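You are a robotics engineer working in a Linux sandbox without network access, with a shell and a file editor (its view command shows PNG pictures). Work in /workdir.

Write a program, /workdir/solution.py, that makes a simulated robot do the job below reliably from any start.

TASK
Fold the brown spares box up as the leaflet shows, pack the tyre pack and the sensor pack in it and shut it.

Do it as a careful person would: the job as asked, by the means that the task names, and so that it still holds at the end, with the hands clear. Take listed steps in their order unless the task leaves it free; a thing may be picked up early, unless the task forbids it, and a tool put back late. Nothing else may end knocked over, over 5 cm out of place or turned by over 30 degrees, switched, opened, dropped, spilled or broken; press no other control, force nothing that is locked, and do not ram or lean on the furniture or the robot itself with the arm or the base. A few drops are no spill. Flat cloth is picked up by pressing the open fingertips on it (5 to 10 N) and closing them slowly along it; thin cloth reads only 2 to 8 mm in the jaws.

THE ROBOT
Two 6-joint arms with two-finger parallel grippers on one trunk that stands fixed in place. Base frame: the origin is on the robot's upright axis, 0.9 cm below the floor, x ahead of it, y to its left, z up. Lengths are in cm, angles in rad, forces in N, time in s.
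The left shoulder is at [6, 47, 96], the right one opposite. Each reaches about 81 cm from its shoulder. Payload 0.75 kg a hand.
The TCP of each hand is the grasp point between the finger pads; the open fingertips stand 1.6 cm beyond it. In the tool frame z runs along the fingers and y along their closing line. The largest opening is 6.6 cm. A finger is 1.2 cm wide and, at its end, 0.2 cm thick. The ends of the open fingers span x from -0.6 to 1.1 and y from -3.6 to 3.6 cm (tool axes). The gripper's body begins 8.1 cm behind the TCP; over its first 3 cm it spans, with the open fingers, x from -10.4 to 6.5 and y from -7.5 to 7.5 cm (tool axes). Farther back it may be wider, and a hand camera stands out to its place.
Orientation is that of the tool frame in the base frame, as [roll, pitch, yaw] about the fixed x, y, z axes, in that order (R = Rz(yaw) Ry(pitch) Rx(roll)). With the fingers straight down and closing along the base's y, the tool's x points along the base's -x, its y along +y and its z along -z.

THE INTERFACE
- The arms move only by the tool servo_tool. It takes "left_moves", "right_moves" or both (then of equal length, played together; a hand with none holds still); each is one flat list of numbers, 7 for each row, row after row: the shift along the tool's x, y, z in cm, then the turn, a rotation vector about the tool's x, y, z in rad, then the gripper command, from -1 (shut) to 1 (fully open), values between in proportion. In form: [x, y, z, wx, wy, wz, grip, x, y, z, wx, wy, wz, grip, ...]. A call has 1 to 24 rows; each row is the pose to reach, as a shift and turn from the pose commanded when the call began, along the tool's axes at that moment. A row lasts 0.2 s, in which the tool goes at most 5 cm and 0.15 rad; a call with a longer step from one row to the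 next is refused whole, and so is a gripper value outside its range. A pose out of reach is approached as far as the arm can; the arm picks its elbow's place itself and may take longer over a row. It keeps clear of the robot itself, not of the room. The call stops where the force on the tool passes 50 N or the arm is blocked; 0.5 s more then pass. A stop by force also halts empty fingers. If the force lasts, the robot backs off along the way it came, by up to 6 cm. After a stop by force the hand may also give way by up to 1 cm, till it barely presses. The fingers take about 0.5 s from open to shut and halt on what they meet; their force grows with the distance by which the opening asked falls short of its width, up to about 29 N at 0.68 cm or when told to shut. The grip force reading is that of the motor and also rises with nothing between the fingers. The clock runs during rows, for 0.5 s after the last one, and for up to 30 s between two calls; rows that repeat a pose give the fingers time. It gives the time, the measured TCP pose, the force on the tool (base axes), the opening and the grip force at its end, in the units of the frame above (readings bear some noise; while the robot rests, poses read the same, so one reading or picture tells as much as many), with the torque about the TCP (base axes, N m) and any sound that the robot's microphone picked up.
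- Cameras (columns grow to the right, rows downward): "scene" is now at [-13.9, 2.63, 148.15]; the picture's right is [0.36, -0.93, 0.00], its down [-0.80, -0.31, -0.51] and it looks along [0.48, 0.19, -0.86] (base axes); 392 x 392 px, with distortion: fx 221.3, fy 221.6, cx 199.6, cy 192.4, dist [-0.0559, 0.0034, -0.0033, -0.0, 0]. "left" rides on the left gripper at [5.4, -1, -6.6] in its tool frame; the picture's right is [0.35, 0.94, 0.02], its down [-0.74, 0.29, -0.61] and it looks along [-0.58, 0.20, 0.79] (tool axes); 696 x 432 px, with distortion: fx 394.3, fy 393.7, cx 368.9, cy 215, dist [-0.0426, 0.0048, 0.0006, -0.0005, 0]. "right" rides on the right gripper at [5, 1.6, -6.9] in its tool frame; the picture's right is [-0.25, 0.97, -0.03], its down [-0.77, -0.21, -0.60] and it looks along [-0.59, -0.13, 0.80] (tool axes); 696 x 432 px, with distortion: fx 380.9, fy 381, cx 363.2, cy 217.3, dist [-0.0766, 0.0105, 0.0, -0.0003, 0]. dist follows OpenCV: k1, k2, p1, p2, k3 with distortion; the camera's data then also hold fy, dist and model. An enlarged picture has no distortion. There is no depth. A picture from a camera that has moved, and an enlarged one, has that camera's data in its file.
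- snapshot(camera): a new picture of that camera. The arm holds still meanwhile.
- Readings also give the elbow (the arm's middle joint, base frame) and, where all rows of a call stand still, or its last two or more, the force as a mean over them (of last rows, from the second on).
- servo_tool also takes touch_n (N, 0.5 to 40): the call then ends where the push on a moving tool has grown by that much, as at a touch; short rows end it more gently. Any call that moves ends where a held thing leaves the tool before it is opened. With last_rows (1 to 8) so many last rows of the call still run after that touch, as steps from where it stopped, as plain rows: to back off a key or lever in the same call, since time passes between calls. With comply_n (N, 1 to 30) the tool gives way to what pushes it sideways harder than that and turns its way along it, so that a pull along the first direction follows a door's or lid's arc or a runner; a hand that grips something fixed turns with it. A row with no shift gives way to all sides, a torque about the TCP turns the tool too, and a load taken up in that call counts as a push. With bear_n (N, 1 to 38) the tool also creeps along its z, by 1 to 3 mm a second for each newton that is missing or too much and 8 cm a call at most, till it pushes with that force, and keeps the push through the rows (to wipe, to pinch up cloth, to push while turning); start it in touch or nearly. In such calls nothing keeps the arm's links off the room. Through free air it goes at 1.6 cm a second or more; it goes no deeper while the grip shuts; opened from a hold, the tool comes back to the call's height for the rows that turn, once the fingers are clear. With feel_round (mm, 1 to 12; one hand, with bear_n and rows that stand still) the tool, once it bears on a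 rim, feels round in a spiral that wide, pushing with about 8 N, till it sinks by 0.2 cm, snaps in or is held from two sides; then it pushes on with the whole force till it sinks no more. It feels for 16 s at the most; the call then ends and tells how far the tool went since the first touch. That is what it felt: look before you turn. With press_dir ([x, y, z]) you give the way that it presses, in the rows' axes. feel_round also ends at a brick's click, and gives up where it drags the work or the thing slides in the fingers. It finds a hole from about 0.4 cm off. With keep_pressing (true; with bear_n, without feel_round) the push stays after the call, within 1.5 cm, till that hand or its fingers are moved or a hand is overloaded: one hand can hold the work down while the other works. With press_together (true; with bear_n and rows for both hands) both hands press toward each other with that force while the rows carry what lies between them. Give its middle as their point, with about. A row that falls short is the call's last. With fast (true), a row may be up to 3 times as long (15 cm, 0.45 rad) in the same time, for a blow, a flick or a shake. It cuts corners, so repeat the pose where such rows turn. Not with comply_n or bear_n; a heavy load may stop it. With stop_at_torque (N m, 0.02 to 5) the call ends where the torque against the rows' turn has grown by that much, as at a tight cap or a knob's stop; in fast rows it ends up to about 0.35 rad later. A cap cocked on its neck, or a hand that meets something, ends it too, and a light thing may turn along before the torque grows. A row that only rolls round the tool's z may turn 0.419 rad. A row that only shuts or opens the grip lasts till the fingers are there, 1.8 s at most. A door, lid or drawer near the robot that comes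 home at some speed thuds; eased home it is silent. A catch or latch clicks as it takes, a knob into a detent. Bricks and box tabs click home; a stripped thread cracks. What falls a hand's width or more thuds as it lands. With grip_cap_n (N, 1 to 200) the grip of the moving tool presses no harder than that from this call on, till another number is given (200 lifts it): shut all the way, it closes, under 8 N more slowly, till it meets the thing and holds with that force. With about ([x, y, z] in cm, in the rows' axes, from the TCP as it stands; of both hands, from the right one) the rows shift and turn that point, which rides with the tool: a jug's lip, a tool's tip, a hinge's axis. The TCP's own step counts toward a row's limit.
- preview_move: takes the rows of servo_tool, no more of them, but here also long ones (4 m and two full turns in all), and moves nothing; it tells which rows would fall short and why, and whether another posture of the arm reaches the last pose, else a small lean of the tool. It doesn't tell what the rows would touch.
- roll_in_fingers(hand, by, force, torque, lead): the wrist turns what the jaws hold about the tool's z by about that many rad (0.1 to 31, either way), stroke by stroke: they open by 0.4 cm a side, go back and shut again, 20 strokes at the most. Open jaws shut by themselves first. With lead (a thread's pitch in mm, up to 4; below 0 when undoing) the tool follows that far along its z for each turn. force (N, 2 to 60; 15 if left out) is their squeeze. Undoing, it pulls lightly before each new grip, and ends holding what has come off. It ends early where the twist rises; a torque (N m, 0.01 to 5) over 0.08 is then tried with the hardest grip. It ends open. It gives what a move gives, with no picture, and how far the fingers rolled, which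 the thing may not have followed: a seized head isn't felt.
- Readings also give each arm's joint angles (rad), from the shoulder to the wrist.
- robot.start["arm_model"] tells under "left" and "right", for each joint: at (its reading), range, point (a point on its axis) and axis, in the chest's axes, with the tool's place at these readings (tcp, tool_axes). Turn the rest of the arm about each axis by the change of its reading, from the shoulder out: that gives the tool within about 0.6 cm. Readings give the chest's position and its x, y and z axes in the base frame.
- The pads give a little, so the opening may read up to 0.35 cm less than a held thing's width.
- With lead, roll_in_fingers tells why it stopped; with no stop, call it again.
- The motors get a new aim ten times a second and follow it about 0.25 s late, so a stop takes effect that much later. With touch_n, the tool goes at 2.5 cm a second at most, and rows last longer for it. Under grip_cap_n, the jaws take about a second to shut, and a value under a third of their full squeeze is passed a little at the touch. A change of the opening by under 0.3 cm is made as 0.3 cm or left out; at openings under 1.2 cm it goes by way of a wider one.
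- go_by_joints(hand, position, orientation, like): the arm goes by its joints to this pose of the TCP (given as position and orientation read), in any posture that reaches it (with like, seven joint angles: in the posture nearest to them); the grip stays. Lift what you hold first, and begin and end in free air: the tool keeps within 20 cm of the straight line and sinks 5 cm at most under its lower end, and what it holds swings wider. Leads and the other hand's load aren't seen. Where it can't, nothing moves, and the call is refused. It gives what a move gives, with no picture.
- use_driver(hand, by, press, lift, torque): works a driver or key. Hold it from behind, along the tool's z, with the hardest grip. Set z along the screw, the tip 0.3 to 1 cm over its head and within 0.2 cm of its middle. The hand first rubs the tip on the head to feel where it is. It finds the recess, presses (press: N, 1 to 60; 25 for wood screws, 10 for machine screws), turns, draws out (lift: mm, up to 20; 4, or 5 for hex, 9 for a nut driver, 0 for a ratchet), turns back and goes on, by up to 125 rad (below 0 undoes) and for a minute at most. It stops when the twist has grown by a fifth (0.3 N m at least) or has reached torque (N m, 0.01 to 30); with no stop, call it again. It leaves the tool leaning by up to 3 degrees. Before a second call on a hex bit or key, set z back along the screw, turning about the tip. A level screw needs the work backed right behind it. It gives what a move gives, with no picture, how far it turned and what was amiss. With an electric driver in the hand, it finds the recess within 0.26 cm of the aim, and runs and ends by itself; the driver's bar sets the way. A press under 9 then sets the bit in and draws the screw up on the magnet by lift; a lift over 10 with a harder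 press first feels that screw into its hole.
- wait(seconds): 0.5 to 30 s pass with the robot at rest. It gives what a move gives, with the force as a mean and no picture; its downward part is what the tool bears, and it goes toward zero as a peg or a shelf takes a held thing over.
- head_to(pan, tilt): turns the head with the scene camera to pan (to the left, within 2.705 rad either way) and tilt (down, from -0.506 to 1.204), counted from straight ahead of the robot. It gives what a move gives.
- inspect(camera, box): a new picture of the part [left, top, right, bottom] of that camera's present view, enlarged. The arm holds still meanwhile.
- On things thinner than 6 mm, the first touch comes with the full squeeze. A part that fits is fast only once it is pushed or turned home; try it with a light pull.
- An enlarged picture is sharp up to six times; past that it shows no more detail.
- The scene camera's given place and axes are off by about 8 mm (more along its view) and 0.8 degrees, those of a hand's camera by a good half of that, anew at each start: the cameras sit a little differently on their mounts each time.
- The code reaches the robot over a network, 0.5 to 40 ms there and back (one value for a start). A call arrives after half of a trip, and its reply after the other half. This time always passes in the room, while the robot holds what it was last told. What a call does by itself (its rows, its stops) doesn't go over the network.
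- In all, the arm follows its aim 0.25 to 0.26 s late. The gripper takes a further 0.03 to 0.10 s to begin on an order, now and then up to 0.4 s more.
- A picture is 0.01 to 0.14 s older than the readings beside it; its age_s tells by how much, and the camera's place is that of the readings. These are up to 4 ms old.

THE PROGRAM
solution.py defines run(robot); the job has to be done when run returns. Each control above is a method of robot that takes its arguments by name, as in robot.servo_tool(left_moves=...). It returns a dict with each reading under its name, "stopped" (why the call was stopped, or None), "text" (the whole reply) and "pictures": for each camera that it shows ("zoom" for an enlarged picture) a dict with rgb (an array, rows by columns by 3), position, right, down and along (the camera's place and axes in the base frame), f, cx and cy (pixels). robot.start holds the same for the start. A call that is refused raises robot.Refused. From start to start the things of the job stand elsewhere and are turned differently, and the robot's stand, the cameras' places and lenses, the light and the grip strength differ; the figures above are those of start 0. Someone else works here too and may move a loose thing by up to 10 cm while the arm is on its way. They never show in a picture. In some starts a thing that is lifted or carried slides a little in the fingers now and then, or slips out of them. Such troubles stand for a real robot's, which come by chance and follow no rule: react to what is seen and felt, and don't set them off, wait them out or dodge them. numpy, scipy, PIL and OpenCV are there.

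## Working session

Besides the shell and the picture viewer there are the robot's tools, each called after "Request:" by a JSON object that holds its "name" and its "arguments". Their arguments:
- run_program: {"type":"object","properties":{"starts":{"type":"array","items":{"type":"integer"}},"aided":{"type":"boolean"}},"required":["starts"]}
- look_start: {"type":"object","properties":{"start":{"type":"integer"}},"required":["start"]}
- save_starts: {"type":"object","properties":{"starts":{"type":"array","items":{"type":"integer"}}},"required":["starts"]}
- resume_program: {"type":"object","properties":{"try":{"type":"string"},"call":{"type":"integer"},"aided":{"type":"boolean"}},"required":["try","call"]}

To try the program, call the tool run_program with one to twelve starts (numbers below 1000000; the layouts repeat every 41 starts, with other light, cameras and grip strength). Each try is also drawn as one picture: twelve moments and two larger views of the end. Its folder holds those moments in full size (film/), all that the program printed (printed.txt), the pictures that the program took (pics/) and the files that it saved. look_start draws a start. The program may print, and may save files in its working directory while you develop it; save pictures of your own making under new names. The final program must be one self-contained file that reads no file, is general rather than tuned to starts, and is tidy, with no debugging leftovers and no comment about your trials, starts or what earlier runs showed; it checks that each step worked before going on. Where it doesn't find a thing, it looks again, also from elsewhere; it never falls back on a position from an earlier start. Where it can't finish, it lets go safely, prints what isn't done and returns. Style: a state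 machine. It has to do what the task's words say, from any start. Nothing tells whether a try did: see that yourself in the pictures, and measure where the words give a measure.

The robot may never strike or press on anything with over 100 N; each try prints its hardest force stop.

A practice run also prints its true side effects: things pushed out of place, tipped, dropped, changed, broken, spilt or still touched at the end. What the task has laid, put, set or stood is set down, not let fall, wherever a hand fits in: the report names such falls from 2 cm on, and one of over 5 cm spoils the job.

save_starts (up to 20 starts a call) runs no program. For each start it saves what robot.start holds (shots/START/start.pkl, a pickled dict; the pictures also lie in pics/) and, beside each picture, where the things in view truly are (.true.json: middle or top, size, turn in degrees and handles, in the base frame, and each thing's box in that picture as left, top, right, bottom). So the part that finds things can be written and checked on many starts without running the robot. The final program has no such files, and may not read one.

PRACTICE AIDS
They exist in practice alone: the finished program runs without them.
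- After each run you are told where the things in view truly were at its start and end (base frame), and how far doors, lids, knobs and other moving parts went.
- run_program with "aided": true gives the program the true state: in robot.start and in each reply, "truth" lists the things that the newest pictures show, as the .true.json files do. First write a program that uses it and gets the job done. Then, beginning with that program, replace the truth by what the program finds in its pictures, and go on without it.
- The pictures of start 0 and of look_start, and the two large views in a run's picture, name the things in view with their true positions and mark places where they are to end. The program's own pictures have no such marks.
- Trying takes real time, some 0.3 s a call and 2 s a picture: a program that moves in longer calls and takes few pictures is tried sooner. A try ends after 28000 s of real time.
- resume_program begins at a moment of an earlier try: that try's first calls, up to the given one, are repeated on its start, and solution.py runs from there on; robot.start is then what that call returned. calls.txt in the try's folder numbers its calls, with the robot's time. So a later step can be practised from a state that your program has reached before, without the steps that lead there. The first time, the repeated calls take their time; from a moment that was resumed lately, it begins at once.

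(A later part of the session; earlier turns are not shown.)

```bash
cd /workdir; cat src/h_scripts.py src/i_plan.py
```

```text
# ---------------------------------------------------------------- the hand work, in the box frame

HOVER = 10.0
UNMOVED = Check('check_box_unmoved')


def finger(point, R, opening, toward, push=(0, 0, 0)):
    """The key pose that has the finger on the `toward` side of the jaws at this point."""
    return Key(vec(*point) - np.sign(R[:, 1] @ toward) * R[:, 1] * opening / 2, R, opening, vec(*push))


def frontward(angle):
    return vec(0, -cosd(angle), sind(angle))


def backward(angle):
    return vec(0, cosd(angle), sind(angle))


def come_down(hand, key):
    """To a key pose from above, the last bit slowly; its push begins once the hand is there."""
    return [Fly(hand, key.raised_to(HOVER)),
            move(hand, key.raised_to(key.p[2] + 1.3), stride=2, still_rows=0),
            move(hand, key.opened(key.opening), key, stride=0.6)]


def go_up(hand, key):
    return [move(hand, key.opened(key.opening), key.raised_to(HOVER), stride=2)]


def hold_key(hand, along, tilt, force, heading=80):
    """Shut fingers that press the card onto the table."""
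    R = attitude(-heading * SIDE[hand], tilt)
    return Key(vec(0, along, CARD + tip_drop(R)), R, push=-force * EZ)


def crease_script(hand, hold, hinge, R, width, now, top, dwell):
    """Folds a panel from the angle `now` over to `top`, while the other hand holds the box.

    The hinge's frame lies on the table under the crease, with x out along the flat panel. The pad
    of the outer finger lifts a flat panel by friction on its cut edge, then takes it lower down.
    """
    holder, outward, R = OTHER[hand], hinge.R[:, 0], hinge.R.T @ R

    def at(out, up, inward=0.0, lift=0.0):
        return finger((out, 0, up + tip_drop(R)), R, FULL_OPENING, EX, (-inward, 0, lift)).placed(hinge)

    def on_edge(angle, force=11):
        return at(width * cosd(angle), 0.1 + width * sind(angle),
                  force * cosd(angle), 2.5 - 0.6 * force * sind(angle))

    def on_face(angle, force):
        out, up = vec(cosd(angle), sind(angle)) * (width if angle < 90 else width - 1.35)
        return at(out + 0.15 * sind(angle), 0.25 + up - 0.15 * cosd(angle) - 1.35 * (angle < 90),
                  force * sind(angle), force * cosd(angle))

    script = come_down(holder, hold)
    if now < 17:
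        script += [
            Fly(hand, at(width + 0.5, HOVER)), UNMOVED,
            move(holder, hold.pushing(*(2 * outward - 23 * EZ))),
            move(hand, at(width + 0.5, 1), stride=2, still_rows=0),
            move(hand, at(width + 0.45, 0.05), at(width + 0.45, 0.05, 0, -4), stride=0.3),
            move(hand, *(at(width, 0.05, *push) for push in ((3, -4), (7, -5), (11, -3), (11, -3)))),
            move(hand, *map(on_edge, range(5, 56, 5))),
            move(hand, at(width, width), at(width + 0.5, 4), at(width + 0.5, 0.5), stride=1)]
    else:
        out = width * cosd(now) + 2
        script += [Fly(hand, at(out, HOVER)), UNMOVED,
                   move(hand, at(out, 8), at(out, 7), at(out, max(width * sind(now) - 1.3, 0.5)))]
    return script + [
        move(holder, hold.pushing(*(outward - 18 * EZ))),
        move(hand, *(on_face(angle, 3.5 + 3 * (angle > 130))
                     for angle in np.linspace(max(now, 20), top, 20)), dwell=dwell),
        move(hand, *(on_face(angle, 2) for angle in np.linspace(top, 85, 5)),
             at(3.5, 3.7), at(3.5, HOVER)),
        *go_up(holder, hold)]


def side_scripts(side, now=0, top=152, dwell=12):
    s = ACROSS[side]
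    for twist, tilt, hand in itertools.product((0, 12, 24), (33, 42), ('right', 'left')):
        h = SIDE[hand]
        yield crease_script(hand, hold_key(OTHER[hand], -3 * h, 32, 20),
                            Frame.level(s * HALF_BASE, 4.5 * h, 0, 90 - 90 * s),
                            attitude(-h * (90 - s * twist), tilt, -s * h * (5 + twist / 4)),
                            SIDE_HEIGHT, now, top, dwell)


def wing_scripts(side, now=0, top=158, dwell=8):
    s = ACROSS[side]
    for twist, (tilt, hold_tilt) in itertools.product((0, 12, 24), ((30, 31), (22, 42))):
        yield crease_script('left', hold_key('right', 16, hold_tilt, 20),
                            Frame.level(s * HALF_LID, 24.5, 0, 90 - 90 * s),
                            attitude(-90 + s * twist, tilt, -s * (5 + twist / 4)),
                            WING_WIDTH, now, top, dwell)


def flap_scripts(now=0, top=112, dwell=0.5):
    for hold_tilt in (32, 42):
        yield crease_script('left', hold_key('right', 16, hold_tilt, 20),
                            Frame.level(0, FLAP_HINGE, 0, 90), attitude(0, 0, -8),
                            FLAP_WIDTH, now, top, dwell)


def ear_scripts(side, end, side_angle=87, now=0, top=148, dwell=3):
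    """Shut fingers swing an ear in, round the standing side's end."""
    s, e = ACROSS[side], ALONG[end]
    hand = 'left' if end == 'back' else 'right'
    inward = vec(-s * sind(side_angle), 0, cosd(side_angle))
    hinge = vec(s * (HALF_BASE + 1.2 * cosd(side_angle)), e * EAR_HINGE, 0.15 + 1.2 * sind(side_angle))
    for twist, (tilt, hold_tilt) in itertools.product((0, 15, 30, 45), ((35, 34), (41, 41))):
        def at(angle, gap, force=0.0):
            behind = sind(angle) * e * EY - cosd(angle) * inward
            return Key(hinge + 4.7 * (cosd(angle) * e * EY + sind(angle) * inward) + gap * behind,
                       attitude(-e * (90 - s * twist), tilt), push=-force * behind)

        hold, first = hold_key(OTHER[hand], -2.8 * e, hold_tilt, 15), at(min(now, 75) - 18, 1.2)
        yield [*come_down(OTHER[hand], hold), Fly(hand, first.raised_to(HOVER)), UNMOVED,
               move(hand, first, still_rows=0),
               move(hand, *(at(angle, 0.45, 1.5) for angle in np.arange(min(now, 75) - 10, 91, 10)),
                    *(at(angle, 0.4, 1.5) for angle in np.linspace(100, top, 5)), dwell=dwell),
               move(hand, *(at(angle, 0.8) for angle in np.linspace(top - 10, 60, 6)),
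                    at(60, 1).raised_to(HOVER)),
               *go_up(OTHER[hand], hold)]


def on_front(wall, top_crease, inner_crease, reach, gap=0.0):
    """A point on the inner wall, `gap` off its outer face, for these angles of the front's creases."""
    inner = wall + top_crease + inner_crease
    return (vec(0, -HALF_BASE, CARD / 2) + WALL_HEIGHT * frontward(wall)
            + WALL_TOP * frontward(wall + top_crease) + reach * frontward(inner)
            + gap * frontward(inner - 90))


def on_front_wall(wall, reach, gap=0.0):
    return vec(0, -HALF_BASE, CARD / 2) + reach * frontward(wall) + gap * frontward(wall - 90)


def front_finger(point, push=(0, 0, 0), lean=8, opening=FULL_OPENING):
    """Jaws that close along v, with the finger nearer the front at this point."""
    return finger(point, attitude(0, 0, lean), opening, -EY, push)


def spanning(front, back, push=(0, 0, 0)):
    """Jaws that close along v, with a fingertip at each of two points."""
    span = vec(*back) - front
    return front_finger(front, push, bearing(span[1:]), norm(span))


def held_for_front(entry, moves):
    for tilt in (40, 44):
        hold = hold_key('left', 2.3, tilt, 22)
        yield [*come_down('left', hold), Fly('right', entry), UNMOVED, *moves, *go_up('left', hold)]


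def meet_front_edge(along):
    return [move('right', front_finger((0, along - 0.5, 0.1)),
                 front_finger((0, along - 0.5, 0.1), (0, 0, -4)), stride=0.3),
            move('right', *(front_finger((0, along, 0.1), (0, *push))
                            for push in ((3, -4), (6, -4), (9, -3), (9, -2))))]


def inner_wall_scripts(now=0, top=125):
    """Creases the inner wall, so that it stands up from the flat front wall."""
    lift = [move('right', front_finger((0, -20.3, 1.2)), stride=2, still_rows=0),
            *meet_front_edge(-19.7),
            move('right', *(front_finger(on_front(2, 0.4 * angle, 0.6 * angle, INNER_WALL),
                                         2 * EZ - 9 * frontward(0.8 * angle))
                            for angle in range(4, 71, 6)), front_finger((0, -17.5, 5.5)))]
    out = -20.3 if now < 35 else -18.5
    return held_for_front(front_finger((0, out, HOVER)), [
        *(lift if now < 20 else []),
        move('right', front_finger((0, out, 4)), front_finger((0, out, 1))),
        move('right', *(front_finger(on_front(3, angle, 0, 3.2, 0.2), 3 * frontward(angle + 90))
                        for angle in np.linspace(25, top, 12)), dwell=3),
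        move('right', *map(front_finger, ((0, -13, 4.2), (0, -17.5, 3.8), (0, -17.5, HOVER))))])


def front_wall_scripts():
    """Lifts the front wall by its top edge, so that a gap stays under it."""
    return held_for_front(front_finger((0, -18.5, HOVER)), [
        move('right', front_finger((0, -18.5, 1)), front_finger((0, -14.8, 0.8))),
        *meet_front_edge(-14.1),
        move('right', *(front_finger(on_front_wall(angle, 5.45), 2.5 * EZ - 9 * frontward(0.8 * angle))
                        for angle in range(5, 51, 5))),
        move('right', *map(front_finger, ((0, -14, 4.5), (0, -15.5, 4.5), (0, -15.5, 11))))])


def roll_scripts():
    """Stands the front wall up with one finger and rolls the inner wall over with the other."""
    def wedge(point, lean, push=(0, 0, 0)):
        return front_finger(point, push, lean, 0)

    def raising(angle, lean, opening, reach):
        return front_finger(on_front_wall(angle, reach, 0.25), 4 * frontward(angle + 90), lean, opening)

    def rolling(angle, along, push, reach=2.8):
        top_crease = min(0.9 * angle, 88)
        return spanning((0, along, 2.7), on_front(87, top_crease, angle - top_crease, reach, 0.2),
                        (0, *push))

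    pinch = wedge((0, -8.3, 1.2), -3)
    keys = [rolling(75, -9.1, (3, -0.5)), rolling(103, -9.1, (2, -2)), rolling(50, -9.05, (4, 0)),
            rolling(75, -9.1, (3, -0.5)), rolling(90, -9.1, (3, -1.5)),
            rolling(105, -9.1, (2, -2), 3), rolling(120, -9.2, (1.5, -2.5), 3.2),
            spanning((0, -9.2, 2.5), (0, -5.2, 2.7), (0, 1, -3)),
            spanning((0, -9.3, 1.6), (0, -5.9, 1.3), (0, 1, -4)),
            spanning((0, -9.2, 1.4), (0, -6.8, 1.2), (0, 0, -2)),
            spanning((0, -9.1, 1.3), (0, -7.6, 1.2)), pinch]
    return held_for_front(wedge((0, -20, HOVER), 42), [
        move('right', wedge((0, -19, 8), 42), wedge((0, -17, 2), 42)),
        move('right', wedge((0, -16, 0.9), 42), wedge((0, -13.8, 0.8), 42, (0, 1, 1))),
        move('right', *(wedge(on_front_wall(angle, 5.05 - 0.03 * angle), 39.5 + 0.22 * angle,
                              3 * frontward(angle + 90)) for angle in range(16, 67, 10))),
        move('right', *(raising(66, 54, opening, 3) for opening in range(1, 6))),
        move('right', raising(76, 54, 5, 2.8), raising(85, 52, 5, 2.6)),
        *(move('right', key) for key in keys),
        move('right', *map(pinch.opened, (0.7, 1, 1.3, 1.6, 2, 4, 4)),
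             pinch.opened(4).raised_to(HOVER))])


def astride_front(height, opening, tilt=0):
    return Key(vec(0, -8.3, height), attitude(0, tilt), opening)


def lock_scripts(force=14):
    """Pinches the rolled wall together, then slides down it to seat the tabs in their slots."""
    high, down = astride_front(2.6, 0), (0, 0, -force)
    yield [Fly('right', astride_front(HOVER, 5)), UNMOVED,
           move('right', astride_front(HOVER, 5), astride_front(1.2, 5)),
           move('right', *(astride_front(1.2, opening) for opening in (4, 3, 2, 1, 0)), still_rows=3),
           move('right', astride_front(1.2, 3), astride_front(2.6, 3)),
           move('right', high, still_rows=8, grip=4),
           move('right', high.pushing(*down), astride_front(1.5, 0).pushing(*down), stride=0.3, grip=4),
           move('right', high, astride_front(2.6, 3), still_rows=3, grip=4),
           move('right', astride_front(HOVER, 3), stride=2)]


def take_front(height, tilt=0):
    return [Fly('right', astride_front(HOVER, 3.5, tilt)), UNMOVED,
            move('right', astride_front(HOVER, 3.5, tilt), astride_front(height, 3.5, tilt)),
            move('right', astride_front(height, 0, tilt), still_rows=3), Check('check_wall_held')]


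def leave_front(key):
    return [move('right', key, *[key.opened(3)] * 3, key.opened(3).raised_to(HOVER), stride=2)]


def held_by_front(moves):
    hold = astride_front(2, 0)
    yield [*take_front(2), move('right', hold.pushing(0, 3, -10)), *moves, *leave_front(hold)]


def on_lid(wall, lid, reach, inside=0.0, across=0.0):
    """A point `reach` along the lid and `inside` off its middle, for the back wall's and lid's angles."""
    return (vec(across, HALF_BASE, CARD / 2) + WALL_HEIGHT * backward(wall)
            + reach * backward(wall + lid) + inside * backward(wall + lid + 90))


def from_behind(point, tilt, opening=0.0):
    return Key(vec(*point), attitude(-90, tilt), opening)


def lid_lift_scripts(top=48):
    """Lifts the lid by a wing, so that a gap stays under it."""
    for across in (-8.1, 8.1):
        def at(angle, opening, back=0.0, force=0.0):
            R = attitude(-90, 44 - angle)
            return Key(on_lid(angle, 0, 10, 1.8, across) - back * R[:, 2], R, opening,
                       force * (backward(angle) + backward(angle + 90)))

        yield from held_by_front([
            Fly('left', at(0, 4, 10)), move('left', at(0, 4, 10), at(0, 4)),
            move('left', at(0, 0), still_rows=3),
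            move('left', *(at(angle, 0, 0, 1) for angle in np.linspace(6, top, 8)), stride=2, dwell=3),
            move('left', *(at(angle, 0) for angle in np.linspace(top - 6, 20, 4)), stride=2),
            move('left', *[at(20, 2.5)] * 3, at(20, 2.5, 9))])


def back_wall_scripts(dwell=10):
    """Reaches under the lid and stands it and the back wall upright, to crease the back wall."""
    def under(wall, reach, tilt, lid=0):
        return from_behind(on_lid(wall, lid, reach, -0.4), tilt)

    way_up = ((9, 12, 54), (16, 10, 64), (24, 8, 75), (34, 7, 85), (46, 6, 88), (56, 6, 88),
              (66, 6, 85), (76, 6, 80), (86, 6, 80), (96, 6, 80), (90, 6, 80, 20))
    return held_by_front([
        Fly('left', from_behind((0, 38, 17), 40)),
        move('left', from_behind((0, 36, 8), 42), from_behind((0, 33, 1.2), 46),
             from_behind((0, 27, 1.2), 46), stride=2.5),
        move('left', *(under(*station) for station in way_up), stride=2, swing=7, dwell=dwell),
        move('left', under(90, 6, 84), under(76, 6, 84), under(62, 6, 88), under(48, 6, 88),
             from_behind((0, 23, 8.5), 85), from_behind((0, 31, 12), 70),
             from_behind((0, 33, 20), 45), stride=2, swing=7)])


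def shut_scripts():
    """One hand brings the lid over; the other, astride the flap's crease, tucks the flap in."""
    def pushing_lid(wall, lid, tilt):
        return from_behind(on_lid(wall, lid, 7.1 + lid / 80, -0.35), tilt)

    def on_top(lid):
        return on_lid(90, lid, 12.8, -0.15)

    def tucking(lid, flap, push=(0, 0, 0), above=0.0):
        on_flap = (on_lid(90, lid, LID_LENGTH) + 2.7 * backward(90 + lid + flap)
                   + 0.15 * backward(lid + flap))
        return spanning(on_flap + above * EZ, on_top(lid) + above * EZ, push)

    def from_front(along, height, tilt, opening, heading=90):
        return Key(vec(0, along, height), attitude(heading, tilt), opening)

    back_stop = from_behind((0, 9, 4.3), 65, 6)
    home = spanning((0, -10.2, 5.7), on_top(89.5), (0, 0, -3))
    yield [
        Fly('right', from_front(-14, HOVER, 45, 0)), Fly('left', from_behind((0, 34, 20), 45)), UNMOVED,
        move('right', from_front(-11, 4.3, 65, 6), from_front(-9, 4.3, 65, 6), stride=2.5, swing=7),
        move('left', from_behind((0, 32, 12), 70), from_behind((0, 23, 8.5), 85),
             *(pushing_lid(*station) for station in
               ((40, 0, 88), (55, 5, 88), (65, 8, 86), (75, 11, 84), (85, 14, 80))), stride=2, swing=7),
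        move('left', *(pushing_lid(90, lid, np.interp(lid, (0, 50, 90), (80, 70, 46)))
                       for lid in (20, 30, 40, 50, 56, 62))),
        move('right', from_front(-13, 5, 60, 5.6), from_front(-14, 16, 25, 5.6, 60),
             tucking(60, 55, above=3.5), stride=2.5, swing=7),
        move('right', tucking(60, 55), tucking(65, 55), tucking(69, 55, (0, 0, -1))),
        move('left', from_behind((0, 4, 11), 65), from_behind((0, 12, 10), 65, 5),
             from_behind((0, 11, 4.3), 65, 6), back_stop),
        Move({'right': [tucking(69, 70, (0, 1, -1)), tucking(69, 85, (0, 1, -1)),
                        tucking(69, 104, (0, 2.5, -1))], 'left': [back_stop.pushing(0, -2, 0)]}),
        *(move('right', tucking(lid, 103, (0, 2.5, -1))) for lid in (73, 76, 78.5)),
        move('right', spanning((0, -9.3, 6.6), on_top(79.5), (0, 0, -2)),
             spanning((0, -10, 6.3), on_top(85), (0, 0, -3)), home, dwell=5),
        move('left', from_behind((0, 13, 5), 65, 6), from_behind((0, 16, HOVER), 55, 6)),
        *go_up('right', home)]


# ---------------------------------------------------------------- moving things, in the base frame

PACK_GRIP = 6
PACK_SEATS = {'sensor pack': 3.4, 'tyre pack': -2.9}


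def way_between(start, end, count):
    change = start.change_to(end)
    return [start.nudged(part * change) for part in np.linspace(0, 1, count)]


def slide_script(presses, way, check):
    """Fingertips press on a thing and slide it along a way; the presses are in the thing's frame."""
    def dragging(key):
        keys = [key.placed(place) for place in way]
        travel = keys[-1].p - keys[0].p
        return [k.pushing(*(k.push + 0.4 * norm(k.push) * travel / max(norm(travel), 2))) for k in keys]

    down = [step for hand, key in presses.items() for step in come_down(hand, key)]
    up = [step for hand, key in presses.items() for step in go_up(hand, key)]
    return [*placed(down, way[0]), *check,
            Move({hand: dragging(key) for hand, key in presses.items()}, stride=1, swing=2),
            *placed(up, way[-1])]


def blank_slide_scripts(box, goal):
    way = way_between(box.place, goal, 6)
    flat_front = box.angles['wall top'] + box.angles['inner wall'] + box.angles['front wall'] < 10
    for along, tilt, lid_along, heading in itertools.product(
            (0, -11, -17) if flat_front else (0,), (28, 42), (20, 12), (70, 100, 40)):
        yield slide_script({'left': hold_key('left', lid_along, 25, 7, heading),
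                            'right': hold_key('right', along, tilt, 7)}, way, [UNMOVED])


def one_hand_slide_scripts(box, goal):
    """Brings the blank toward the goal without turning it, which would take both hands."""
    for part, heading, tilt in itertools.product((0.7, 0.4), (70, 100, 40), (15, 35)):
        part_way = Frame(box.place.p + part * (goal.p - box.place.p), box.place.R)
        press = replace(hold_key('left', 6, tilt, 9, heading), opening=FULL_OPENING)
        yield slide_script({'left': press}, way_between(box.place, part_way, 4), [UNMOVED])


def tray_slide_scripts(box, goal):
    for tilt in (0, 15, -15):
        hold = astride_front(3, 0, tilt)
        yield [*placed(take_front(3, tilt), box.place),
               move('right', *map(hold.placed, way_between(box.place, goal, 6)), stride=1, swing=2),
               *placed(leave_front(hold), goal)]


def pack_slide_scripts(pack, spot):
    for hand, tilt, aside in itertools.product(('right', 'left'), (12, 28, 38, 45, 52), (0, 20, -20)):
        R = attitude(bearing(pack.place.p - shoulder(hand)) + aside, tilt)
        press = Key(vec(0, 0, PACK_HEIGHT + tip_drop(R)), R, 2.5, -5 * EZ)
        script = slide_script({hand: press}, way_between(Frame(pack.place.p, BASE.R),
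                                                         Frame(spot, BASE.R), 4), [])
        over = press.raised_to(5).placed(Frame(pack.place.p, BASE.R))
        yield [script[0], move(hand, over, stride=2), Check('check_pack_unmoved'), *script[1:]]


def packing_scripts(pack, seat):
    """Takes a pack across its width, carries it low and sets it down on its seat in the box."""
    for tilt, taken, laid in ((22, 0, 90), (22, 180, 90), (10, 0, 90), (10, 180, 90),
                              (0, 0, -90), (0, 180, -90)):
        def on_table(height, opening=0.0):
            return Key(vec(0, 0, height), attitude(taken, tilt), opening).placed(pack.place)

        def in_box(height, opening=0.0):
            return Key(vec(0, 0, height), attitude(laid, tilt), opening).placed(seat)

        loose = pack.size[1] + 1
        yield [Fly('right', on_table(HOVER)), move('right', on_table(4.5, FULL_OPENING), stride=2),
               Check('check_pack_unmoved'), move('right', on_table(0.55, FULL_OPENING), stride=1),
               move('right', on_table(0.55), still_rows=7, grip=PACK_GRIP), Check('check_pack_held'),
               move('right', on_table(2), stride=1, grip=PACK_GRIP, carrying=True),
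               move('right', on_table(7.4), in_box(7.4), stride=3, swing=8, grip=PACK_GRIP, carrying=True),
               move('right', in_box(0.85), grip=PACK_GRIP, carrying=True),
               move('right', *[in_box(0.85, loose)] * 3, in_box(HOVER, loose), stride=2)]


# ---------------------------------------------------------------- where to work

COMFORT = 2.5
SHIFT_COST = 6.0
IMPOSSIBLE = 100.0


@dataclass(frozen=True)
class Fold:
    """A stage of the folding: its scripts, best first, and the crease angles that it leaves."""
    scripts: object
    leaves: dict


def folds_in_order():
    folds = {f'{side} side': Fold(partial(side_scripts, side), {f'{side} side': 87})
             for side in ('far', 'near')}
    for end, side in itertools.product(('back', 'front'), ACROSS):
        folds[f'{side} {end} ear'] = Fold(partial(ear_scripts, side, end), {f'{side} {end} ear': 88})
    folds['inner wall'] = Fold(inner_wall_scripts, {'wall top': 55, 'inner wall': 8})
    folds['front wall'] = Fold(front_wall_scripts, {'front wall': 21})
    folds['roll'] = Fold(roll_scripts, {'front wall': 90, 'wall top': 75, 'inner wall': 104})
    folds['lock'] = Fold(lock_scripts, {'wall top': 81, 'inner wall': 99})
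    for side in ACROSS:
        folds[f'{side} wing'] = Fold(partial(wing_scripts, side), {f'{side} wing': 93})
    folds['flap'] = Fold(flap_scripts, {'flap': 58})
    folds['lid'] = Fold(lid_lift_scripts, {'back wall': 20})
    folds['back wall'] = Fold(back_wall_scripts, {'back wall': 45})
    folds['shut'] = Fold(shut_scripts, {'back wall': 90, 'lid': 90, 'flap': 88})
    return folds


FOLDS = folds_in_order()


def script_margin(script, room, places):
    """How many cm a script has to spare with its frame at each of the places."""
    origins, turns = stacked(places)
    margin = np.full(len(places), np.inf)
    for hand in SIDE:
        keys = {tuple(np.round(np.r_[key.p / (0.7, 2, 2), 6 * key.R[:, 2]])): key
                for key in keys_of(script, hand)}
        if keys:
            tips, R = stacked(keys.values())
            margin = np.minimum(margin, room.hand_margin(
                hand, origins[:, None] + tips @ np.swapaxes(turns, 1, 2), turns[:, None] @ R))
    return margin


def unease(margin):
    return np.clip(COMFORT - margin, 0, 20) ** 2 + IMPOSSIBLE * (margin < 0)


def script_costs(scripts, room, places):
    return np.array([unease(script_margin(script, room, places)) + 0.25 * rank
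                     for rank, script in enumerate(scripts)])


def best_script(scripts, room, place=BASE):
    """The script that suits the place best, in the base frame, or None if none can be done."""
    scripts = list(scripts)
    costs = script_costs(scripts, room, [place])[:, 0]
    return placed(scripts[costs.argmin()], place) if costs.min() < IMPOSSIBLE else None


def table_used(box, script):
    """Points in the box frame where the card or the fingers come low enough to meet a pack."""
    tips = [key.p + side * key.R[:, 1] * key.opening / 2
            for hand in SIDE for key in keys_of(script, hand) for side in (1, -1)]
    points = np.r_[box.rims()[0], tips]
    return points[points[:, 2] < PACK_HEIGHT + 1.5]


class Planner:
    """Chooses places for the box where the arms reach and the leaflet and the platform are clear."""

    def __init__(self, room):
        self.room = room
        self.places = [Frame.level(x, y, room.height, yaw) for x, y, yaw in itertools.product(
            np.arange(30, 47, 1.25), np.arange(-16, 13, 2), np.arange(-24, 25, 6))]
        self.shapes, self.areas, angles = {}, {}, {}
        for name, fold in FOLDS.items():
            self.shapes[name] = Box(BASE, angles).rims()[0][::8]
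            self.areas[name] = hull_of(table_used(Box(BASE, angles), next(fold.scripts())))
            angles.update(fold.leaves)
        self.costs = {name: self.cost(name, self.places) for name in FOLDS}

    def cost(self, name, places):
        origins, turns = stacked(places)

        def placed(points):
            return origins[:, None] + points @ np.swapaxes(turns, 1, 2)

        resting = placed(np.array(list(itertools.product((-8, 8), (-14, 28), (0,)))))
        fits = np.minimum(self.room.off_leaflet(placed(self.shapes[name])).min(1) - 1,
                          depth_inside(self.room.table, resting).min(1) + 3)
        return script_costs(FOLDS[name].scripts(), self.room, places).min(0) + unease(fits)

    def place_for(self, names, box, packs):
        """Where the box should lie for the first of these folds, with few shifts for all of them."""
        origins, turns = stacked(self.places + [box.place])
        total = np.zeros(len(origins))
        for name in reversed(names):
            total = (np.r_[self.costs[name], self.cost(name, [box.place])]
                     + np.minimum(total, total.min() + SHIFT_COST))
        for pack in packs:
            local = np.einsum('ni,nij->nj', pack.place.p - origins, turns)
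            total += np.clip(depth_inside(self.areas[names[0]], local) + 7, 0, 20) ** 0.3
        total[:-1] += SHIFT_COST + 0.05 * vec(*map(box.place.distance, self.places))
        for index in np.argsort(total):
            if index == len(self.places) or self.can_slide(box, self.places[index]):
                return (self.places + [box.place])[index]

    def can_slide(self, box, goal):
        shape = box.place.local(box.rims()[0][::4])
        gaps = [self.room.off_leaflet(place(shape)).min() for place in way_between(box.place, goal, 8)]
        return min(gaps) >= min(gaps[0], 2) - 0.1

    def area_for(self, name, places):
        """The outline on the table that a fold needs free, with the box at all of these places."""
        outline = np.c_[self.areas[name], np.zeros(len(self.areas[name]))]
        return hull_of(np.concatenate([place(outline) for place in places]))

    def spot_for(self, pack, others, area, box_area):
        """A near spot for a pack: out of the area, in easy reach, and with a free way to it."""
        room, start = self.room, pack.place.p
        spots = level_grid((27, 62), (-56, 5), room.height, 1).reshape(-1, 3)
        corners = spots[:, None] + pack.corners()[::2] - start
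        ways = start + np.linspace(0.1, 1, 10)[:, None, None] * (spots - start)

        def short_of(needed, distance):
            return np.maximum(needed - distance, 0)

        cost = (0.1 * norm(spots - start)
                + 3 * short_of(4, -depth_inside(area, corners).max(1))
                + 3 * short_of(5, depth_inside(room.table, spots))
                + 5 * short_of(min(8, room.off_leaflet(start)), room.off_leaflet(ways).min(0))
                + 0.3 * short_of(5, -depth_inside(box_area, ways).max(0))
                + 0.4 * short_of(norm((spots - shoulder('right'))[:, :2]), 48))
        for other in others:
            cost += (short_of(11, norm(spots - other.place.p))
                     + 0.7 * short_of(9, norm(ways - other.place.p).min(0)))
        return spots[cost.argmin()]
```

```bash
cd /workdir; cat src/j_job.py; for f in dev/mk dev/x2.py dev/o dev/L.py; do echo "=== $f"; cat $f; done; cat src/z_dev.py dev/z_dev.py 2>/dev/null
```

```text
# ---------------------------------------------------------------- the job

@dataclass
class Creasing:
    """How far and how long a kind of crease is overfolded, to rest between `least` and `aim`."""
    least: float
    aim: float
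    top: float
    dwell: float

    def learn(self, rest):
        wanted = self.top + np.clip((self.aim - rest) / 0.7, -12, 16)
        self.top = min(wanted, 168)
        self.dwell = min(self.dwell + 2 * (wanted - self.top), 30)


SIDES = [f'{side} side' for side in ACROSS]
FRONT_EARS = [f'{side} front ear' for side in ACROSS]
BACK_EARS = [f'{side} back ear' for side in ACROSS]
WINGS = [f'{side} wing' for side in ACROSS]
FRONT = ['front wall', 'wall top', 'inner wall']
MOST_TRIES = {'survey': 3, 'calibrate': 3, 'look': 90, 'decide': 120, 'clear': 12, 'shift': 14, 'pack': 8,
              'recover': 14}
MOST_TRIES_PER_FOLD = 6


class Job:
    """The state machine. Each state is a method that does its part and returns the next state."""

    def __init__(self, robot):
        self.rig = Rig(robot)
        self.box = self.planner = self.goal = self.fold_name = self.pack_name = None
        self.packs, self.unsure, self.tries = {}, [], Counter()
        self.locked = False
        self.creasing = {'side': Creasing(82, 87, 150, 12), 'front ear': Creasing(80, 86, 144, 3),
                         'back ear': Creasing(87, 92, 154, 3), 'wing': Creasing(87, 93, 156, 8),
                         'flap': Creasing(48, 57, 110, 0.5)}

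    def run(self):
        state = self.survey
        while state:
            try:
                self.count_try(state.__name__)
                state = state()
            except Trouble as trouble:
                print(f'{state.__name__}: {trouble}')
                state = self.recover
            except GiveUp as reason:
                state = self.give_up(reason)

    def count_try(self, state):
        name = self.fold_name if state == 'fold' else state
        self.tries[name] += 1
        if self.tries[name] > MOST_TRIES.get(name, MOST_TRIES_PER_FOLD):
            raise GiveUp(f'"{name}" was tried too often')

    # -- what is known

    def is_rolled(self):
        angles = self.box.angles
        return angles['front wall'] > 78 and angles['wall top'] + angles['inner wall'] > 155

    def is_folded(self, name):
        angles = self.box.angles
        if self.is_rolled() and name in (*SIDES, *FRONT_EARS, *FRONT, 'roll'):
            return True
        if self.creasing_of(name):
            return angles[name] >= self.creasing_of(name).least - 2 * max(self.tries[name] - 2, 0)
        return {'inner wall': angles['wall top'] + angles['inner wall'] > 48,
                'front wall': angles['front wall'] > 13,
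                'roll': False,
                'lock': self.locked and self.is_rolled(),
                'lid': angles['back wall'] + angles['lid'] > 10,
                'back wall': angles['back wall'] > 34,
                'shut': angles['back wall'] > 80 and angles['back wall'] + angles['lid'] > 176}[name]

    def creasing_of(self, name):
        return self.creasing.get(name.removeprefix('near ').removeprefix('far '))

    def folds_left(self):
        return [name for name in FOLDS if not self.is_folded(name)]

    def is_packed(self, name):
        return (name in self.packs and
                abs(self.box.place.local(self.packs[name].corners())[:, :2]).max() < HALF_BASE - 1)

    def packs_outside(self):
        return {name: pack for name, pack in self.packs.items()
                if abs(self.box.place.local(pack.place.p)[:2]).max() > HALF_BASE}

    def work_area(self):
        return self.planner.area_for(self.fold_name, way_between(self.box.place, self.goal, 5))

    # -- states

    def survey(self):
        """Finds the blank, the table and the leaflet, to a few cm."""
        rig, height = self.rig, PLATFORM_TOP - 9
        rig.park()
        rig.call('head_to', pan=(0.15, 0.35, -0.05)[self.tries['survey'] - 1], tilt=0.98)
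        blank = search_box(rig.look_around(), Box(Frame.level(42, 12, height, 0)), reach=32, swing=50)
        self.box, agreement = fit_box(rig.overview, blank)
        if agreement < 0.6:
            return self.survey
        rig.room = find_room(rig.overview, self.box)
        return self.calibrate

    def calibrate(self):
        """Ties the arms and all three cameras to the blank, which also tells the table's height."""
        rig = self.rig
        blank = calibrate_arms(rig, self.box)
        picture = rig.look_at(self.box.rims()[0], 5)
        unmoved = fit_box(picture, search_box(picture, self.box, 12, 8))[0].place.distance(self.box.place) < 1.5
        given = picture.camera
        if not unmoved or locate_camera(picture, blank)[0] < 0.6:
            return self.survey
        rig.scene_error = picture.camera @ given.inverse() @ rig.scene_error
        self.box, rig.room = blank, find_room(rig.look_around(), blank)
        self.planner = Planner(rig.room)
        return self.look

    def look(self):
        """With the hands out of the way, measures the box and the packs."""
        self.rig.park()
        self.see_box()
        if self.box.angles['back wall'] + self.box.angles['lid'] < 100:
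            self.see_packs()
        return self.decide

    def decide(self):
        folds = self.folds_left()
        if 'shut' not in folds:
            print('The box is folded, packed and shut.')
            return None
        self.fold_name, outside = folds[0], self.packs_outside()
        self.goal = self.planner.place_for(folds, self.box, outside.values())
        in_the_way = [name for name, pack in outside.items()
                      if depth_inside(self.work_area(), pack.corners()).max() > -1.5]
        if in_the_way:
            self.pack_name = min(in_the_way, key=lambda name: outside[name].place.p[1])
            return self.clear
        if self.goal is not self.box.place:
            return self.shift
        self.pack_name = next((name for name in PACK_SIZES if not self.is_packed(name)), None)
        return self.pack if self.fold_name == 'shut' and self.pack_name else self.fold

    def clear(self):
        """Slides a pack to where it is out of the way and easy to take."""
        others = self.packs_outside()
        pack = others.pop(self.pack_name, self.packs[self.pack_name])
        spot = self.planner.spot_for(pack, others.values(), self.work_area(),
                                     self.planner.area_for(self.fold_name, [self.box.place]))
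        self.play_best(pack_slide_scripts(pack, spot))
        return self.look

    def shift(self):
        """Slides the box to where both arms can work on it."""
        if self.is_rolled():
            self.play_best(tray_slide_scripts(self.box, self.goal))
        else:
            self.play_best(blank_slide_scripts(self.box, self.goal),
                           one_hand_slide_scripts(self.box, self.goal))
        return self.look

    def fold(self):
        name, angles, creasing = self.fold_name, self.box.angles, self.creasing_of(self.fold_name)
        manner = dict(now=angles[name], top=creasing.top, dwell=creasing.dwell) if creasing else {}
        if name.endswith('ear'):
            manner['side_angle'] = angles[PANELS[name].parent]
        if name == 'roll':
            self.rig.clicks = 0
        self.unsure = list(FOLDS[name].leaves)
        self.play_best(placed(script, self.box.place) for script in FOLDS[name].scripts(**manner))
        self.locked = self.rig.clicks >= 2 or self.tries['lock'] >= 3
        self.box = self.box.folded(FOLDS[name].leaves)
        self.look()
        if creasing and self.box.angles[name] > 0.6 * creasing.aim:
            creasing.learn(self.box.angles[name])
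        return self.decide

    def pack(self):
        if self.pack_name not in self.packs:
            raise GiveUp(f'the {self.pack_name} is nowhere to be seen')
        seat = self.box.place @ Frame.level(PACK_SEATS[self.pack_name], 0, 0, 0)
        script = best_script(packing_scripts(self.packs[self.pack_name], seat), self.rig.room)
        if script is None:
            return self.clear
        self.rig.play(script, self)
        return self.look

    def recover(self):
        self.let_go()
        return self.look if self.planner else self.survey

    def give_up(self, reason):
        self.let_go()
        left = self.folds_left() + [name for name in PACK_SIZES if not self.is_packed(name)] \
            if self.planner else ['everything']
        print(f'Stopped, because {reason}. Not done: {", ".join(left)}.')

    # -- parts of the states

    def play_best(self, *choices):
        for scripts in choices:
            script = best_script(scripts, self.rig.room)
            if script:
                return self.rig.play(script, self)
        raise Trouble('the hands have no room for the next step')

    def let_go(self):
        for hand in SIDE:
            if self.planner and not self.rig.is_parked(hand):
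                with suppress(Trouble):
                    self.rig.back_off(hand)
        with suppress(Trouble):
            self.rig.park()

    def see_box(self):
        rig = self.rig
        doubtful = {carried for name in self.unsure for carried in carried_by(name)}
        sure = [name for name in PANELS if name not in doubtful]
        box, agreement = self.box, 0
        with suppress(Trouble):
            box, agreement = fit_box(rig.look_at(self.box.rims()[0], 3), self.box, sure)
        if agreement < 0.7:
            box = search_box(rig.look_around(), self.box, 40, 50, sure)
            picture = rig.look_at(box.rims()[0], 4)
            box, agreement = fit_box(picture, search_box(picture, box, 4, 4, sure), sure)
        if agreement < 0.4:
            raise Trouble('the box does not look as expected')
        self.box = box
        if self.unsure:
            self.see_angles()
        self.unsure = []

    def see_angles(self):
        pass

    def see_packs(self):
        rig, room = self.rig, self.rig.room
        picture = rig.look_at(np.r_[level_grid((22, 63), (-50, 16), room.height, 20),
                                    self.box.rims(['base'])[0]], 1)
        card, self.packs = card_colour(picture, self.box), {}
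        for name in PACK_SIZES:
            pack = find_pack(picture, name, card, room.height, room)
            if pack:
                self.packs[name] = pack

    # -- checks within scripts

    def check_box_unmoved(self):
        picture = self.rig.look_at(self.box.rims()[0], 3)
        self.rig.cover_arms(picture)
        box, agreement = fit_box(picture, self.box)
        if agreement < 0.45 or box.place.distance(self.box.place) > 0.6:
            raise Trouble('the box has moved')

    def check_pack_unmoved(self):
        hand = next(hand for hand in SIDE if not self.rig.is_parked(hand))
        self.rig.look_from(hand)
        self.rig.look_at(self.packs[self.pack_name].corners(), 12)

    def check_pack_held(self):
        if abs(self.rig.tips('right').opening - self.packs[self.pack_name].size[1]) > 1:
            raise Trouble(f'the {self.pack_name} is not in the fingers')

    def check_wall_held(self):
        if not 0.4 < self.rig.tips('right').opening < 1.5:
            raise Trouble('the front wall is not in the fingers')


def run(robot):
    Job(robot).run()
=== dev/mk
#!/bin/bash
# mk: final program; mk dev [extra files]: with the development wrapper
cd /workdir; cat src/[a-y]_*.py > solution.py
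if [ "$1" = dev ]; then shift; cd dev; cat z_dev.py "$@" >> ../solution.py; fi
python3 -c "compile(open('/workdir/solution.py').read(),'s','exec')"
=== dev/x2.py

def see_angles(s):
    DEV.note=('see_angles', s.fold_name, s.pack_name, list(s.unsure))
    lid=any(n in carried_by('back wall') for n in s.unsure)
    b=s.box; names=carried_by('back wall') if lid else [n for n in PANELS if n not in carried_by('back wall')]
    s.rig.look_at(b.rims(names)[0],3)
    for n in s.unsure:
        if tname(n) not in DEV.seen: DEV.note=('extra',); s.rig.look_at(b.frames[n](PANELS[n].outline),5)
    s.box=b.folded(true_angles())
Job.see_angles=see_angles
def cpu(s):
    DEV.note=('check_pack_unmoved', s.fold_name, s.pack_name, (s.packs[s.pack_name].place.p,s.packs[s.pack_name].place.yaw,s.packs[s.pack_name].size))
    s.rig.look_from(next(hand for hand in SIDE if not s.rig.is_parked(hand))); s.rig.look_at(s.packs[s.pack_name].corners(), 12)
    if norm((DEV.T[s.pack_name]['centre']-s.packs[s.pack_name].place.p)[:2])>1.5: raise Trouble('pack moved')
Job.check_pack_unmoved=cpu
=== dev/o
#!/bin/bash
# o [n]: print out.txt of the last n runs, and keep their logs in /tmp/data
mkdir -p /tmp/data
for r in $(ls -d /workdir/runs/* | tail -${1:-1}); do echo "== $(basename $r)"; [ -f $r/log.pkl ] && mv $r/log.pkl /tmp/data/$(basename $r).pkl; cat $r/out.txt; done
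=== dev/L.py
# loads the program's sources for offline work
import sys,glob,pickle,json,os,time,types
sys.path.insert(0,'/workdir/dev')
from u import load,sheet
for _f in sorted(glob.glob('/workdir/src/[a-y]_*.py')): exec(compile(open(_f).read(),_f,'exec'))
np.set_printoptions(precision=2,suppress=True,linewidth=170)
if os.path.exists('/tmp/a.png'): os.remove('/tmp/a.png')
def draw(pic,*sets,scale=1):
    im=np.clip(pic.rgb*(1-.3*pic.covered[...,None]*vec(0,1,1)),0,255).astype(np.uint8); im=cv2.resize(im,None,fx=scale,fy=scale,interpolation=cv2.INTER_CUBIC)
    for P,c in zip(sets,[(255,0,0),(0,0,255),(255,255,0),(0,255,255),(255,0,255)]):
        for x in pic.project(P): cv2.circle(im,tuple(np.clip(((x+.5)*scale-.5)*8,-9999,99999).round().astype(int).tolist()),7,c,-1,cv2.LINE_AA,3)
    return im
def truth(i):
    T={}
    for f in glob.glob(f'/workdir/shots/{i}/pics/*.true.json'):
        for t in json.load(open(f))['things']: T[t['name']]=t
    return T
def tplace(t,dz=None): return Frame.level(*t['centre'][:2],t['foot_top_z'][0],t['yaw'])
def logs(pat):
    for f in sorted(glob.glob(f'/tmp/data/{pat}*.pkl')):
        L=pickle.load(open(f,'rb'))
        for e in L:
            e['cam'],p=list(e['pics'].items())[0]; p['rgb']=cv2.imdecode(p['rgb'],1); e['pic']=p
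        yield os.path.basename(f)[:-4],L
class DEV: T={}; seen=[]
_s=open('/workdir/dev/z_dev.py').read(); exec(_s[_s.index('def true_place'):_s.index('_run =')])
def tp(e): DEV.T=e['T']; DEV.seen=e['seen']; return true_place()
def fake(e,cal=False):
    r=dict(e['readings']); r['pictures']={e['cam']:e['pic']}
    rig=Rig(types.SimpleNamespace(start=r,snapshot=lambda **k:r,Refused=KeyError))
    if cal:
        for h,a in rig.arms.items(): a.zero_errors,a.camera_error=e['cal'][h]
    return rig

# ======== development wrapper ========
import builtins, pickle, time, traceback
np.set_printoptions(precision=2, suppress=True, linewidth=170)
_OUT = open('out.txt', 'w')
def print(*a, **k): builtins.print('#%d t%.0f' % (DEV.n, DEV.t), *a, **k, file=_OUT, flush=True)
class DEV: n = 0; t = 0; T = {}; log = []; seen = []; rig = None; job = None; note = ''
class Spy:
    def __init__(s, robot):
        s._r = robot; s.start = robot.start; s.Refused = robot.Refused; s._keep('start', robot.start)
    def _keep(s, name, r):
        DEV.t = r.get('t', DEV.t)
        for t in r.get('truth', []): DEV.T[t['name']] = t
        DEV.seen = [t['name'] for t in r.get('truth', [])]
        x = [l for l in r['text'].split('\n') if l and not l.startswith(('t:', 'left_', 'right_', 'chest', 'head', 'truth', 'left joints', 'right joints'))]
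        x = [l for l in x if 'held thing' not in l]
        if x and not r['pictures']: print('  MSG', str(x)[:200])
        if r['pictures'] and name != 'start':
            pics = {}
            for c, p in r['pictures'].items():
                pics[c] = dict(p); pics[c]['rgb'] = cv2.imencode('.png', np.asarray(p['rgb'], np.uint8))[1]
            rig = DEV.rig; job = DEV.job
            DEV.log.append(dict(n=DEV.n, pics=pics, T=dict(DEV.T), seen=DEV.seen, note=DEV.note,
                readings={k: v for k, v in rig.readings.items() if k not in ('pictures', 'truth', 'arm_model')},
                scene_error=(rig.scene_error.p, rig.scene_error.R), cal={h: (a.zero_errors, a.camera_error) for h, a in rig.arms.items()},
                box=job and job.box and (job.box.place.p, job.box.place.yaw, dict(job.box.angles))))
    def __getattr__(s, name):
        def f(**k):
            DEV.n += 1; r = getattr(s._r, name)(**k); s._keep(name, r); return r
        return f
_init = Rig.__init__
def _i(s, robot): DEV.rig = s; _init(s, robot)
Rig.__init__ = _i
def true_place():
    t = DEV.T['brown spares box']; c = vec(*t['centre'][:2]); a = []
    for n, (u, v) in (('lid flap', (0, 30.2)), ('left lid wing', (-8.2, 22.08)), ('right lid wing', (8.2, 22.08)), ('lid', (0, 13.95))):
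        x = DEV.T.get('brown spares box ' + n)
        if x and x['name'] in DEV.seen and abs(x['pivot'][2] - t['centre'][2]) < .3: a.append((bearing(vec(*x['pivot'][:2]) - c) - bearing((u, v)), v * v))
    yaw = np.average([x[0] for x in a], weights=[x[1] for x in a]) if a else t['yaw']
    return Frame.level(*c, (t['centre'][2] + sum(t['foot_top_z'])) / 3 - .15, float(np.clip(yaw, t['yaw'] - .5, t['yaw'] + .5)))
SHORT = {'near side': 'nS', 'far side': 'fS', 'near back ear': 'nB', 'far back ear': 'fB', 'near front ear': 'nF', 'far front ear': 'fF', 'front wall': 'FW', 'wall top': 'WT', 'inner wall': 'IW', 'near wing': 'nW', 'far wing': 'fW', 'flap': 'FL', 'back wall': 'BW', 'lid': 'LID'}
def tname(n): return 'brown spares box ' + n.replace('near', 'left').replace('far', 'right').replace('wing', 'lid wing').replace('flap', 'lid flap')
def true_angles(): return {n: DEV.T[tname(n)]['now'] for n in SHORT if tname(n) in DEV.T}
_run = globals().get('run')
def run(robot):
    t0 = time.time()
    try: (globals().get('main') or _run)(Spy(robot))
    except Exception: print(traceback.format_exc(limit=-4)[-900:])
    print('real time %.0f cpu %.0f' % (time.time() - t0, time.process_time()))
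    pickle.dump(DEV.log, open('log.pkl', 'wb'))

def _wrap(cls, name, before=None, after=None):
    f = getattr(cls, name)
    def g(s, *a, **k):
        if before: before(s)
        r = f(s, *a, **k)
        if after: after(s, r)
        return r
    g.__name__ = name; setattr(cls, name, g)
DEV.last = {}; DEV.off = None; DEV.place = None
def _cal(s, r):
    if s.planner and DEV.T:
        DEV.off = s.box.place @ true_place().inverse(); print('cal', true_place().change_to(s.box.place)[[0, 1, 2, 5]])
    if s.planner: print('leaflet', s.rig.room.leaflet.p[:2].round(), round(s.rig.room.leaflet.yaw))
def _dec(s, r):
    T = true_angles() if DEV.T else {}; o = []
    for n, k in SHORT.items():
        a = s.box.angles[n]; t = T.get(n, a); l = DEV.last.get(n, (0, 0))
        if abs(a - l[0]) > 2.5 or abs(t - l[1]) > 2.5: DEV.last[n] = (a, t); o.append('%s=%.0f' % (k, a) + ('(%.0f)' % t if abs(a - t) > 1.5 else ''))
    p = s.box.place
    if DEV.place is None or p.distance(DEV.place) > .5: o.append('at %.1f %.1f %.0f' % (*p.p[:2], p.yaw))
    DEV.place = p
    if DEV.off:
        e = (DEV.off @ true_place()).change_to(p)[[0, 1, 5]]
        if abs(e[:2]).max() > .2 or abs(e[2]) > .8: o.append('ERR%s' % e)
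    nm = r and r.__name__
    print(*o, '>', {'fold': s.fold_name, 'shift': s.goal and 'shift %.0f %.0f %.0f' % (*s.goal.p[:2], s.goal.yaw)}.get(nm) or '%s %s' % (nm, s.pack_name in s.packs and (s.pack_name[0] + str(s.packs[s.pack_name].place.p[:2].round()))))
_wrap(Job, '__init__', after=lambda s, r: setattr(DEV, 'job', s))
_wrap(Job, 'calibrate', after=_cal); _wrap(Job, 'decide', after=_dec)
for _n in ('survey', 'calibrate', 'see_box', 'see_angles', 'see_packs', 'check_box_unmoved', 'check_pack_unmoved'):
    _wrap(Job, _n, before=lambda s, n=_n: setattr(DEV, 'note', (n, s.fold_name, s.pack_name, list(s.unsure))))
```

```bash
cd /workdir; cat /tmp/t.py; ls /tmp/data; ls runs | tail -4; cat dev/u.py; cat dev/v.py
```

```text
import sys; sys.path.insert(0,'/workdir/dev')
from L import *
for name,Lg in logs('056_start18'):
    e=Lg[-2]; box=Box(tp(e)); p=Picture(e['pic']); g=p.camera; print(locate_camera(p,box)[0],g.change_to(p.camera)); D=p.camera@g.inverse()
    b,a=fit_box(p,box); print(box.place.change_to(b.place),a)
    o=Picture(Lg[0]['pic']); o.camera=D@o.camera; room=find_room(o,box)
    p=Picture(Lg[-1]['pic']); p.camera=D@p.camera
    for n in PACK_SIZES:
        k=find_pack(p,n,card_colour(p,box),room.height,room); print(k and (k.place.p,k.place.yaw,k.size),Lg[-1]['T'][n])
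        for f in (pack_slide_scripts(k,k.place.p+5*EX),packing_scripts(k,box.place)): print(best_script(f,room) is not None)
    goal=Frame.level(40,-6,room.height,0)
    for f in (blank_slide_scripts,one_hand_slide_scripts,tray_slide_scripts): print(best_script(f(box,goal),room) is not None)
056_start18.pkl
056_start2.pkl
054_start18
055_start18
056_start18
056_start2
import json, numpy as np, cv2
from PIL import Image
def load(p):
    p=p.replace('.png','')
    c=json.load(open(p+'.json')); c={k:(np.array(v) if isinstance(v,list) else v) for k,v in c.items()}
    c['rgb']=np.array(Image.open(p+'.png').convert('RGB')); return c
def proj(c,P):
    P=np.asarray(P,float); d=P-c['position']
    x=d@c['right']; y=d@c['down']; z=d@c['along']; x=x/z; y=y/z
    if 'dist' in c:
        k1,k2,p1,p2,k3=c['dist']; r2=x*x+y*y; f=1+k1*r2+k2*r2*r2+k3*r2**3
        x,y=x*f+2*p1*x*y+p2*(r2+2*x*x), y*f+p1*(r2+2*y*y)+2*p2*x*y
    return np.stack([c['f']*x+c['cx'],c.get('fy',c['f'])*y+c['cy']],-1)
def topview(c,x0,x1,y0,y1,z,s,o=(0,0),yaw=0):
    X,Y=np.meshgrid(np.arange(x1,x0,-1/s),np.arange(y1,y0,-1/s),indexing='ij')
    cs,sn=np.cos(yaw),np.sin(yaw)
    P=np.stack([o[0]+cs*X-sn*Y,o[1]+sn*X+cs*Y,np.full_like(X,z)],-1)
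    uv=proj(c,P).astype(np.float32)
    return cv2.remap(c['rgb'],uv[...,0],uv[...,1],cv2.INTER_CUBIC)
def sheet(ims,cols,path,size=None):
    ims=[Image.fromarray(i) if isinstance(i,np.ndarray) else (Image.open(i).convert('RGB') if isinstance(i,str) else i) for i in ims]
    if size: ims=[i.resize((int(i.width*size/i.height),size),Image.LANCZOS) for i in ims]
    w=max(i.width for i in ims);h=max(i.height for i in ims)
    W=Image.new('RGB',(w*cols,h*((len(ims)+cols-1)//cols)))
    for k,i in enumerate(ims): W.paste(i,(w*(k%cols),h*(k//cols)))
    W.save(path)
#!/usr/bin/env python3
# v.py [run] [cols] [size] [filter]: contact sheet of a run's pictures
import sys,glob; sys.path.insert(0,'/workdir/dev')
from u import *
a=sys.argv[1:]+[None]*5
run=sorted(glob.glob('/workdir/runs/*'))[-1] if a[0] in (None,'-') else glob.glob(f'/workdir/runs/{a[0]}*')[0]
f=[x for x in sorted(glob.glob(run+'/pics/*.png')) if '/000_' not in x and (not a[3] or a[3]=='-' or any(k in x.split('/')[-1] for k in a[3].split(',')))]
if a[4]: f=eval('f['+a[4]+']')
S=int(a[2] or 392); ims=[]
for x in f:
    im=Image.open(x).convert('RGB')
    if im.width>im.height*1.2: im=im.crop((130,0,130+470,432))
    im=np.array(im.resize((S,S),Image.LANCZOS)); cv2.putText(im,x.split('/')[-1][:5],(3,14),0,.5,(255,255,0)); ims.append(im)
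sheet(ims,int(a[1] or 4),'/tmp/a.png'); print(run,len(f))
```

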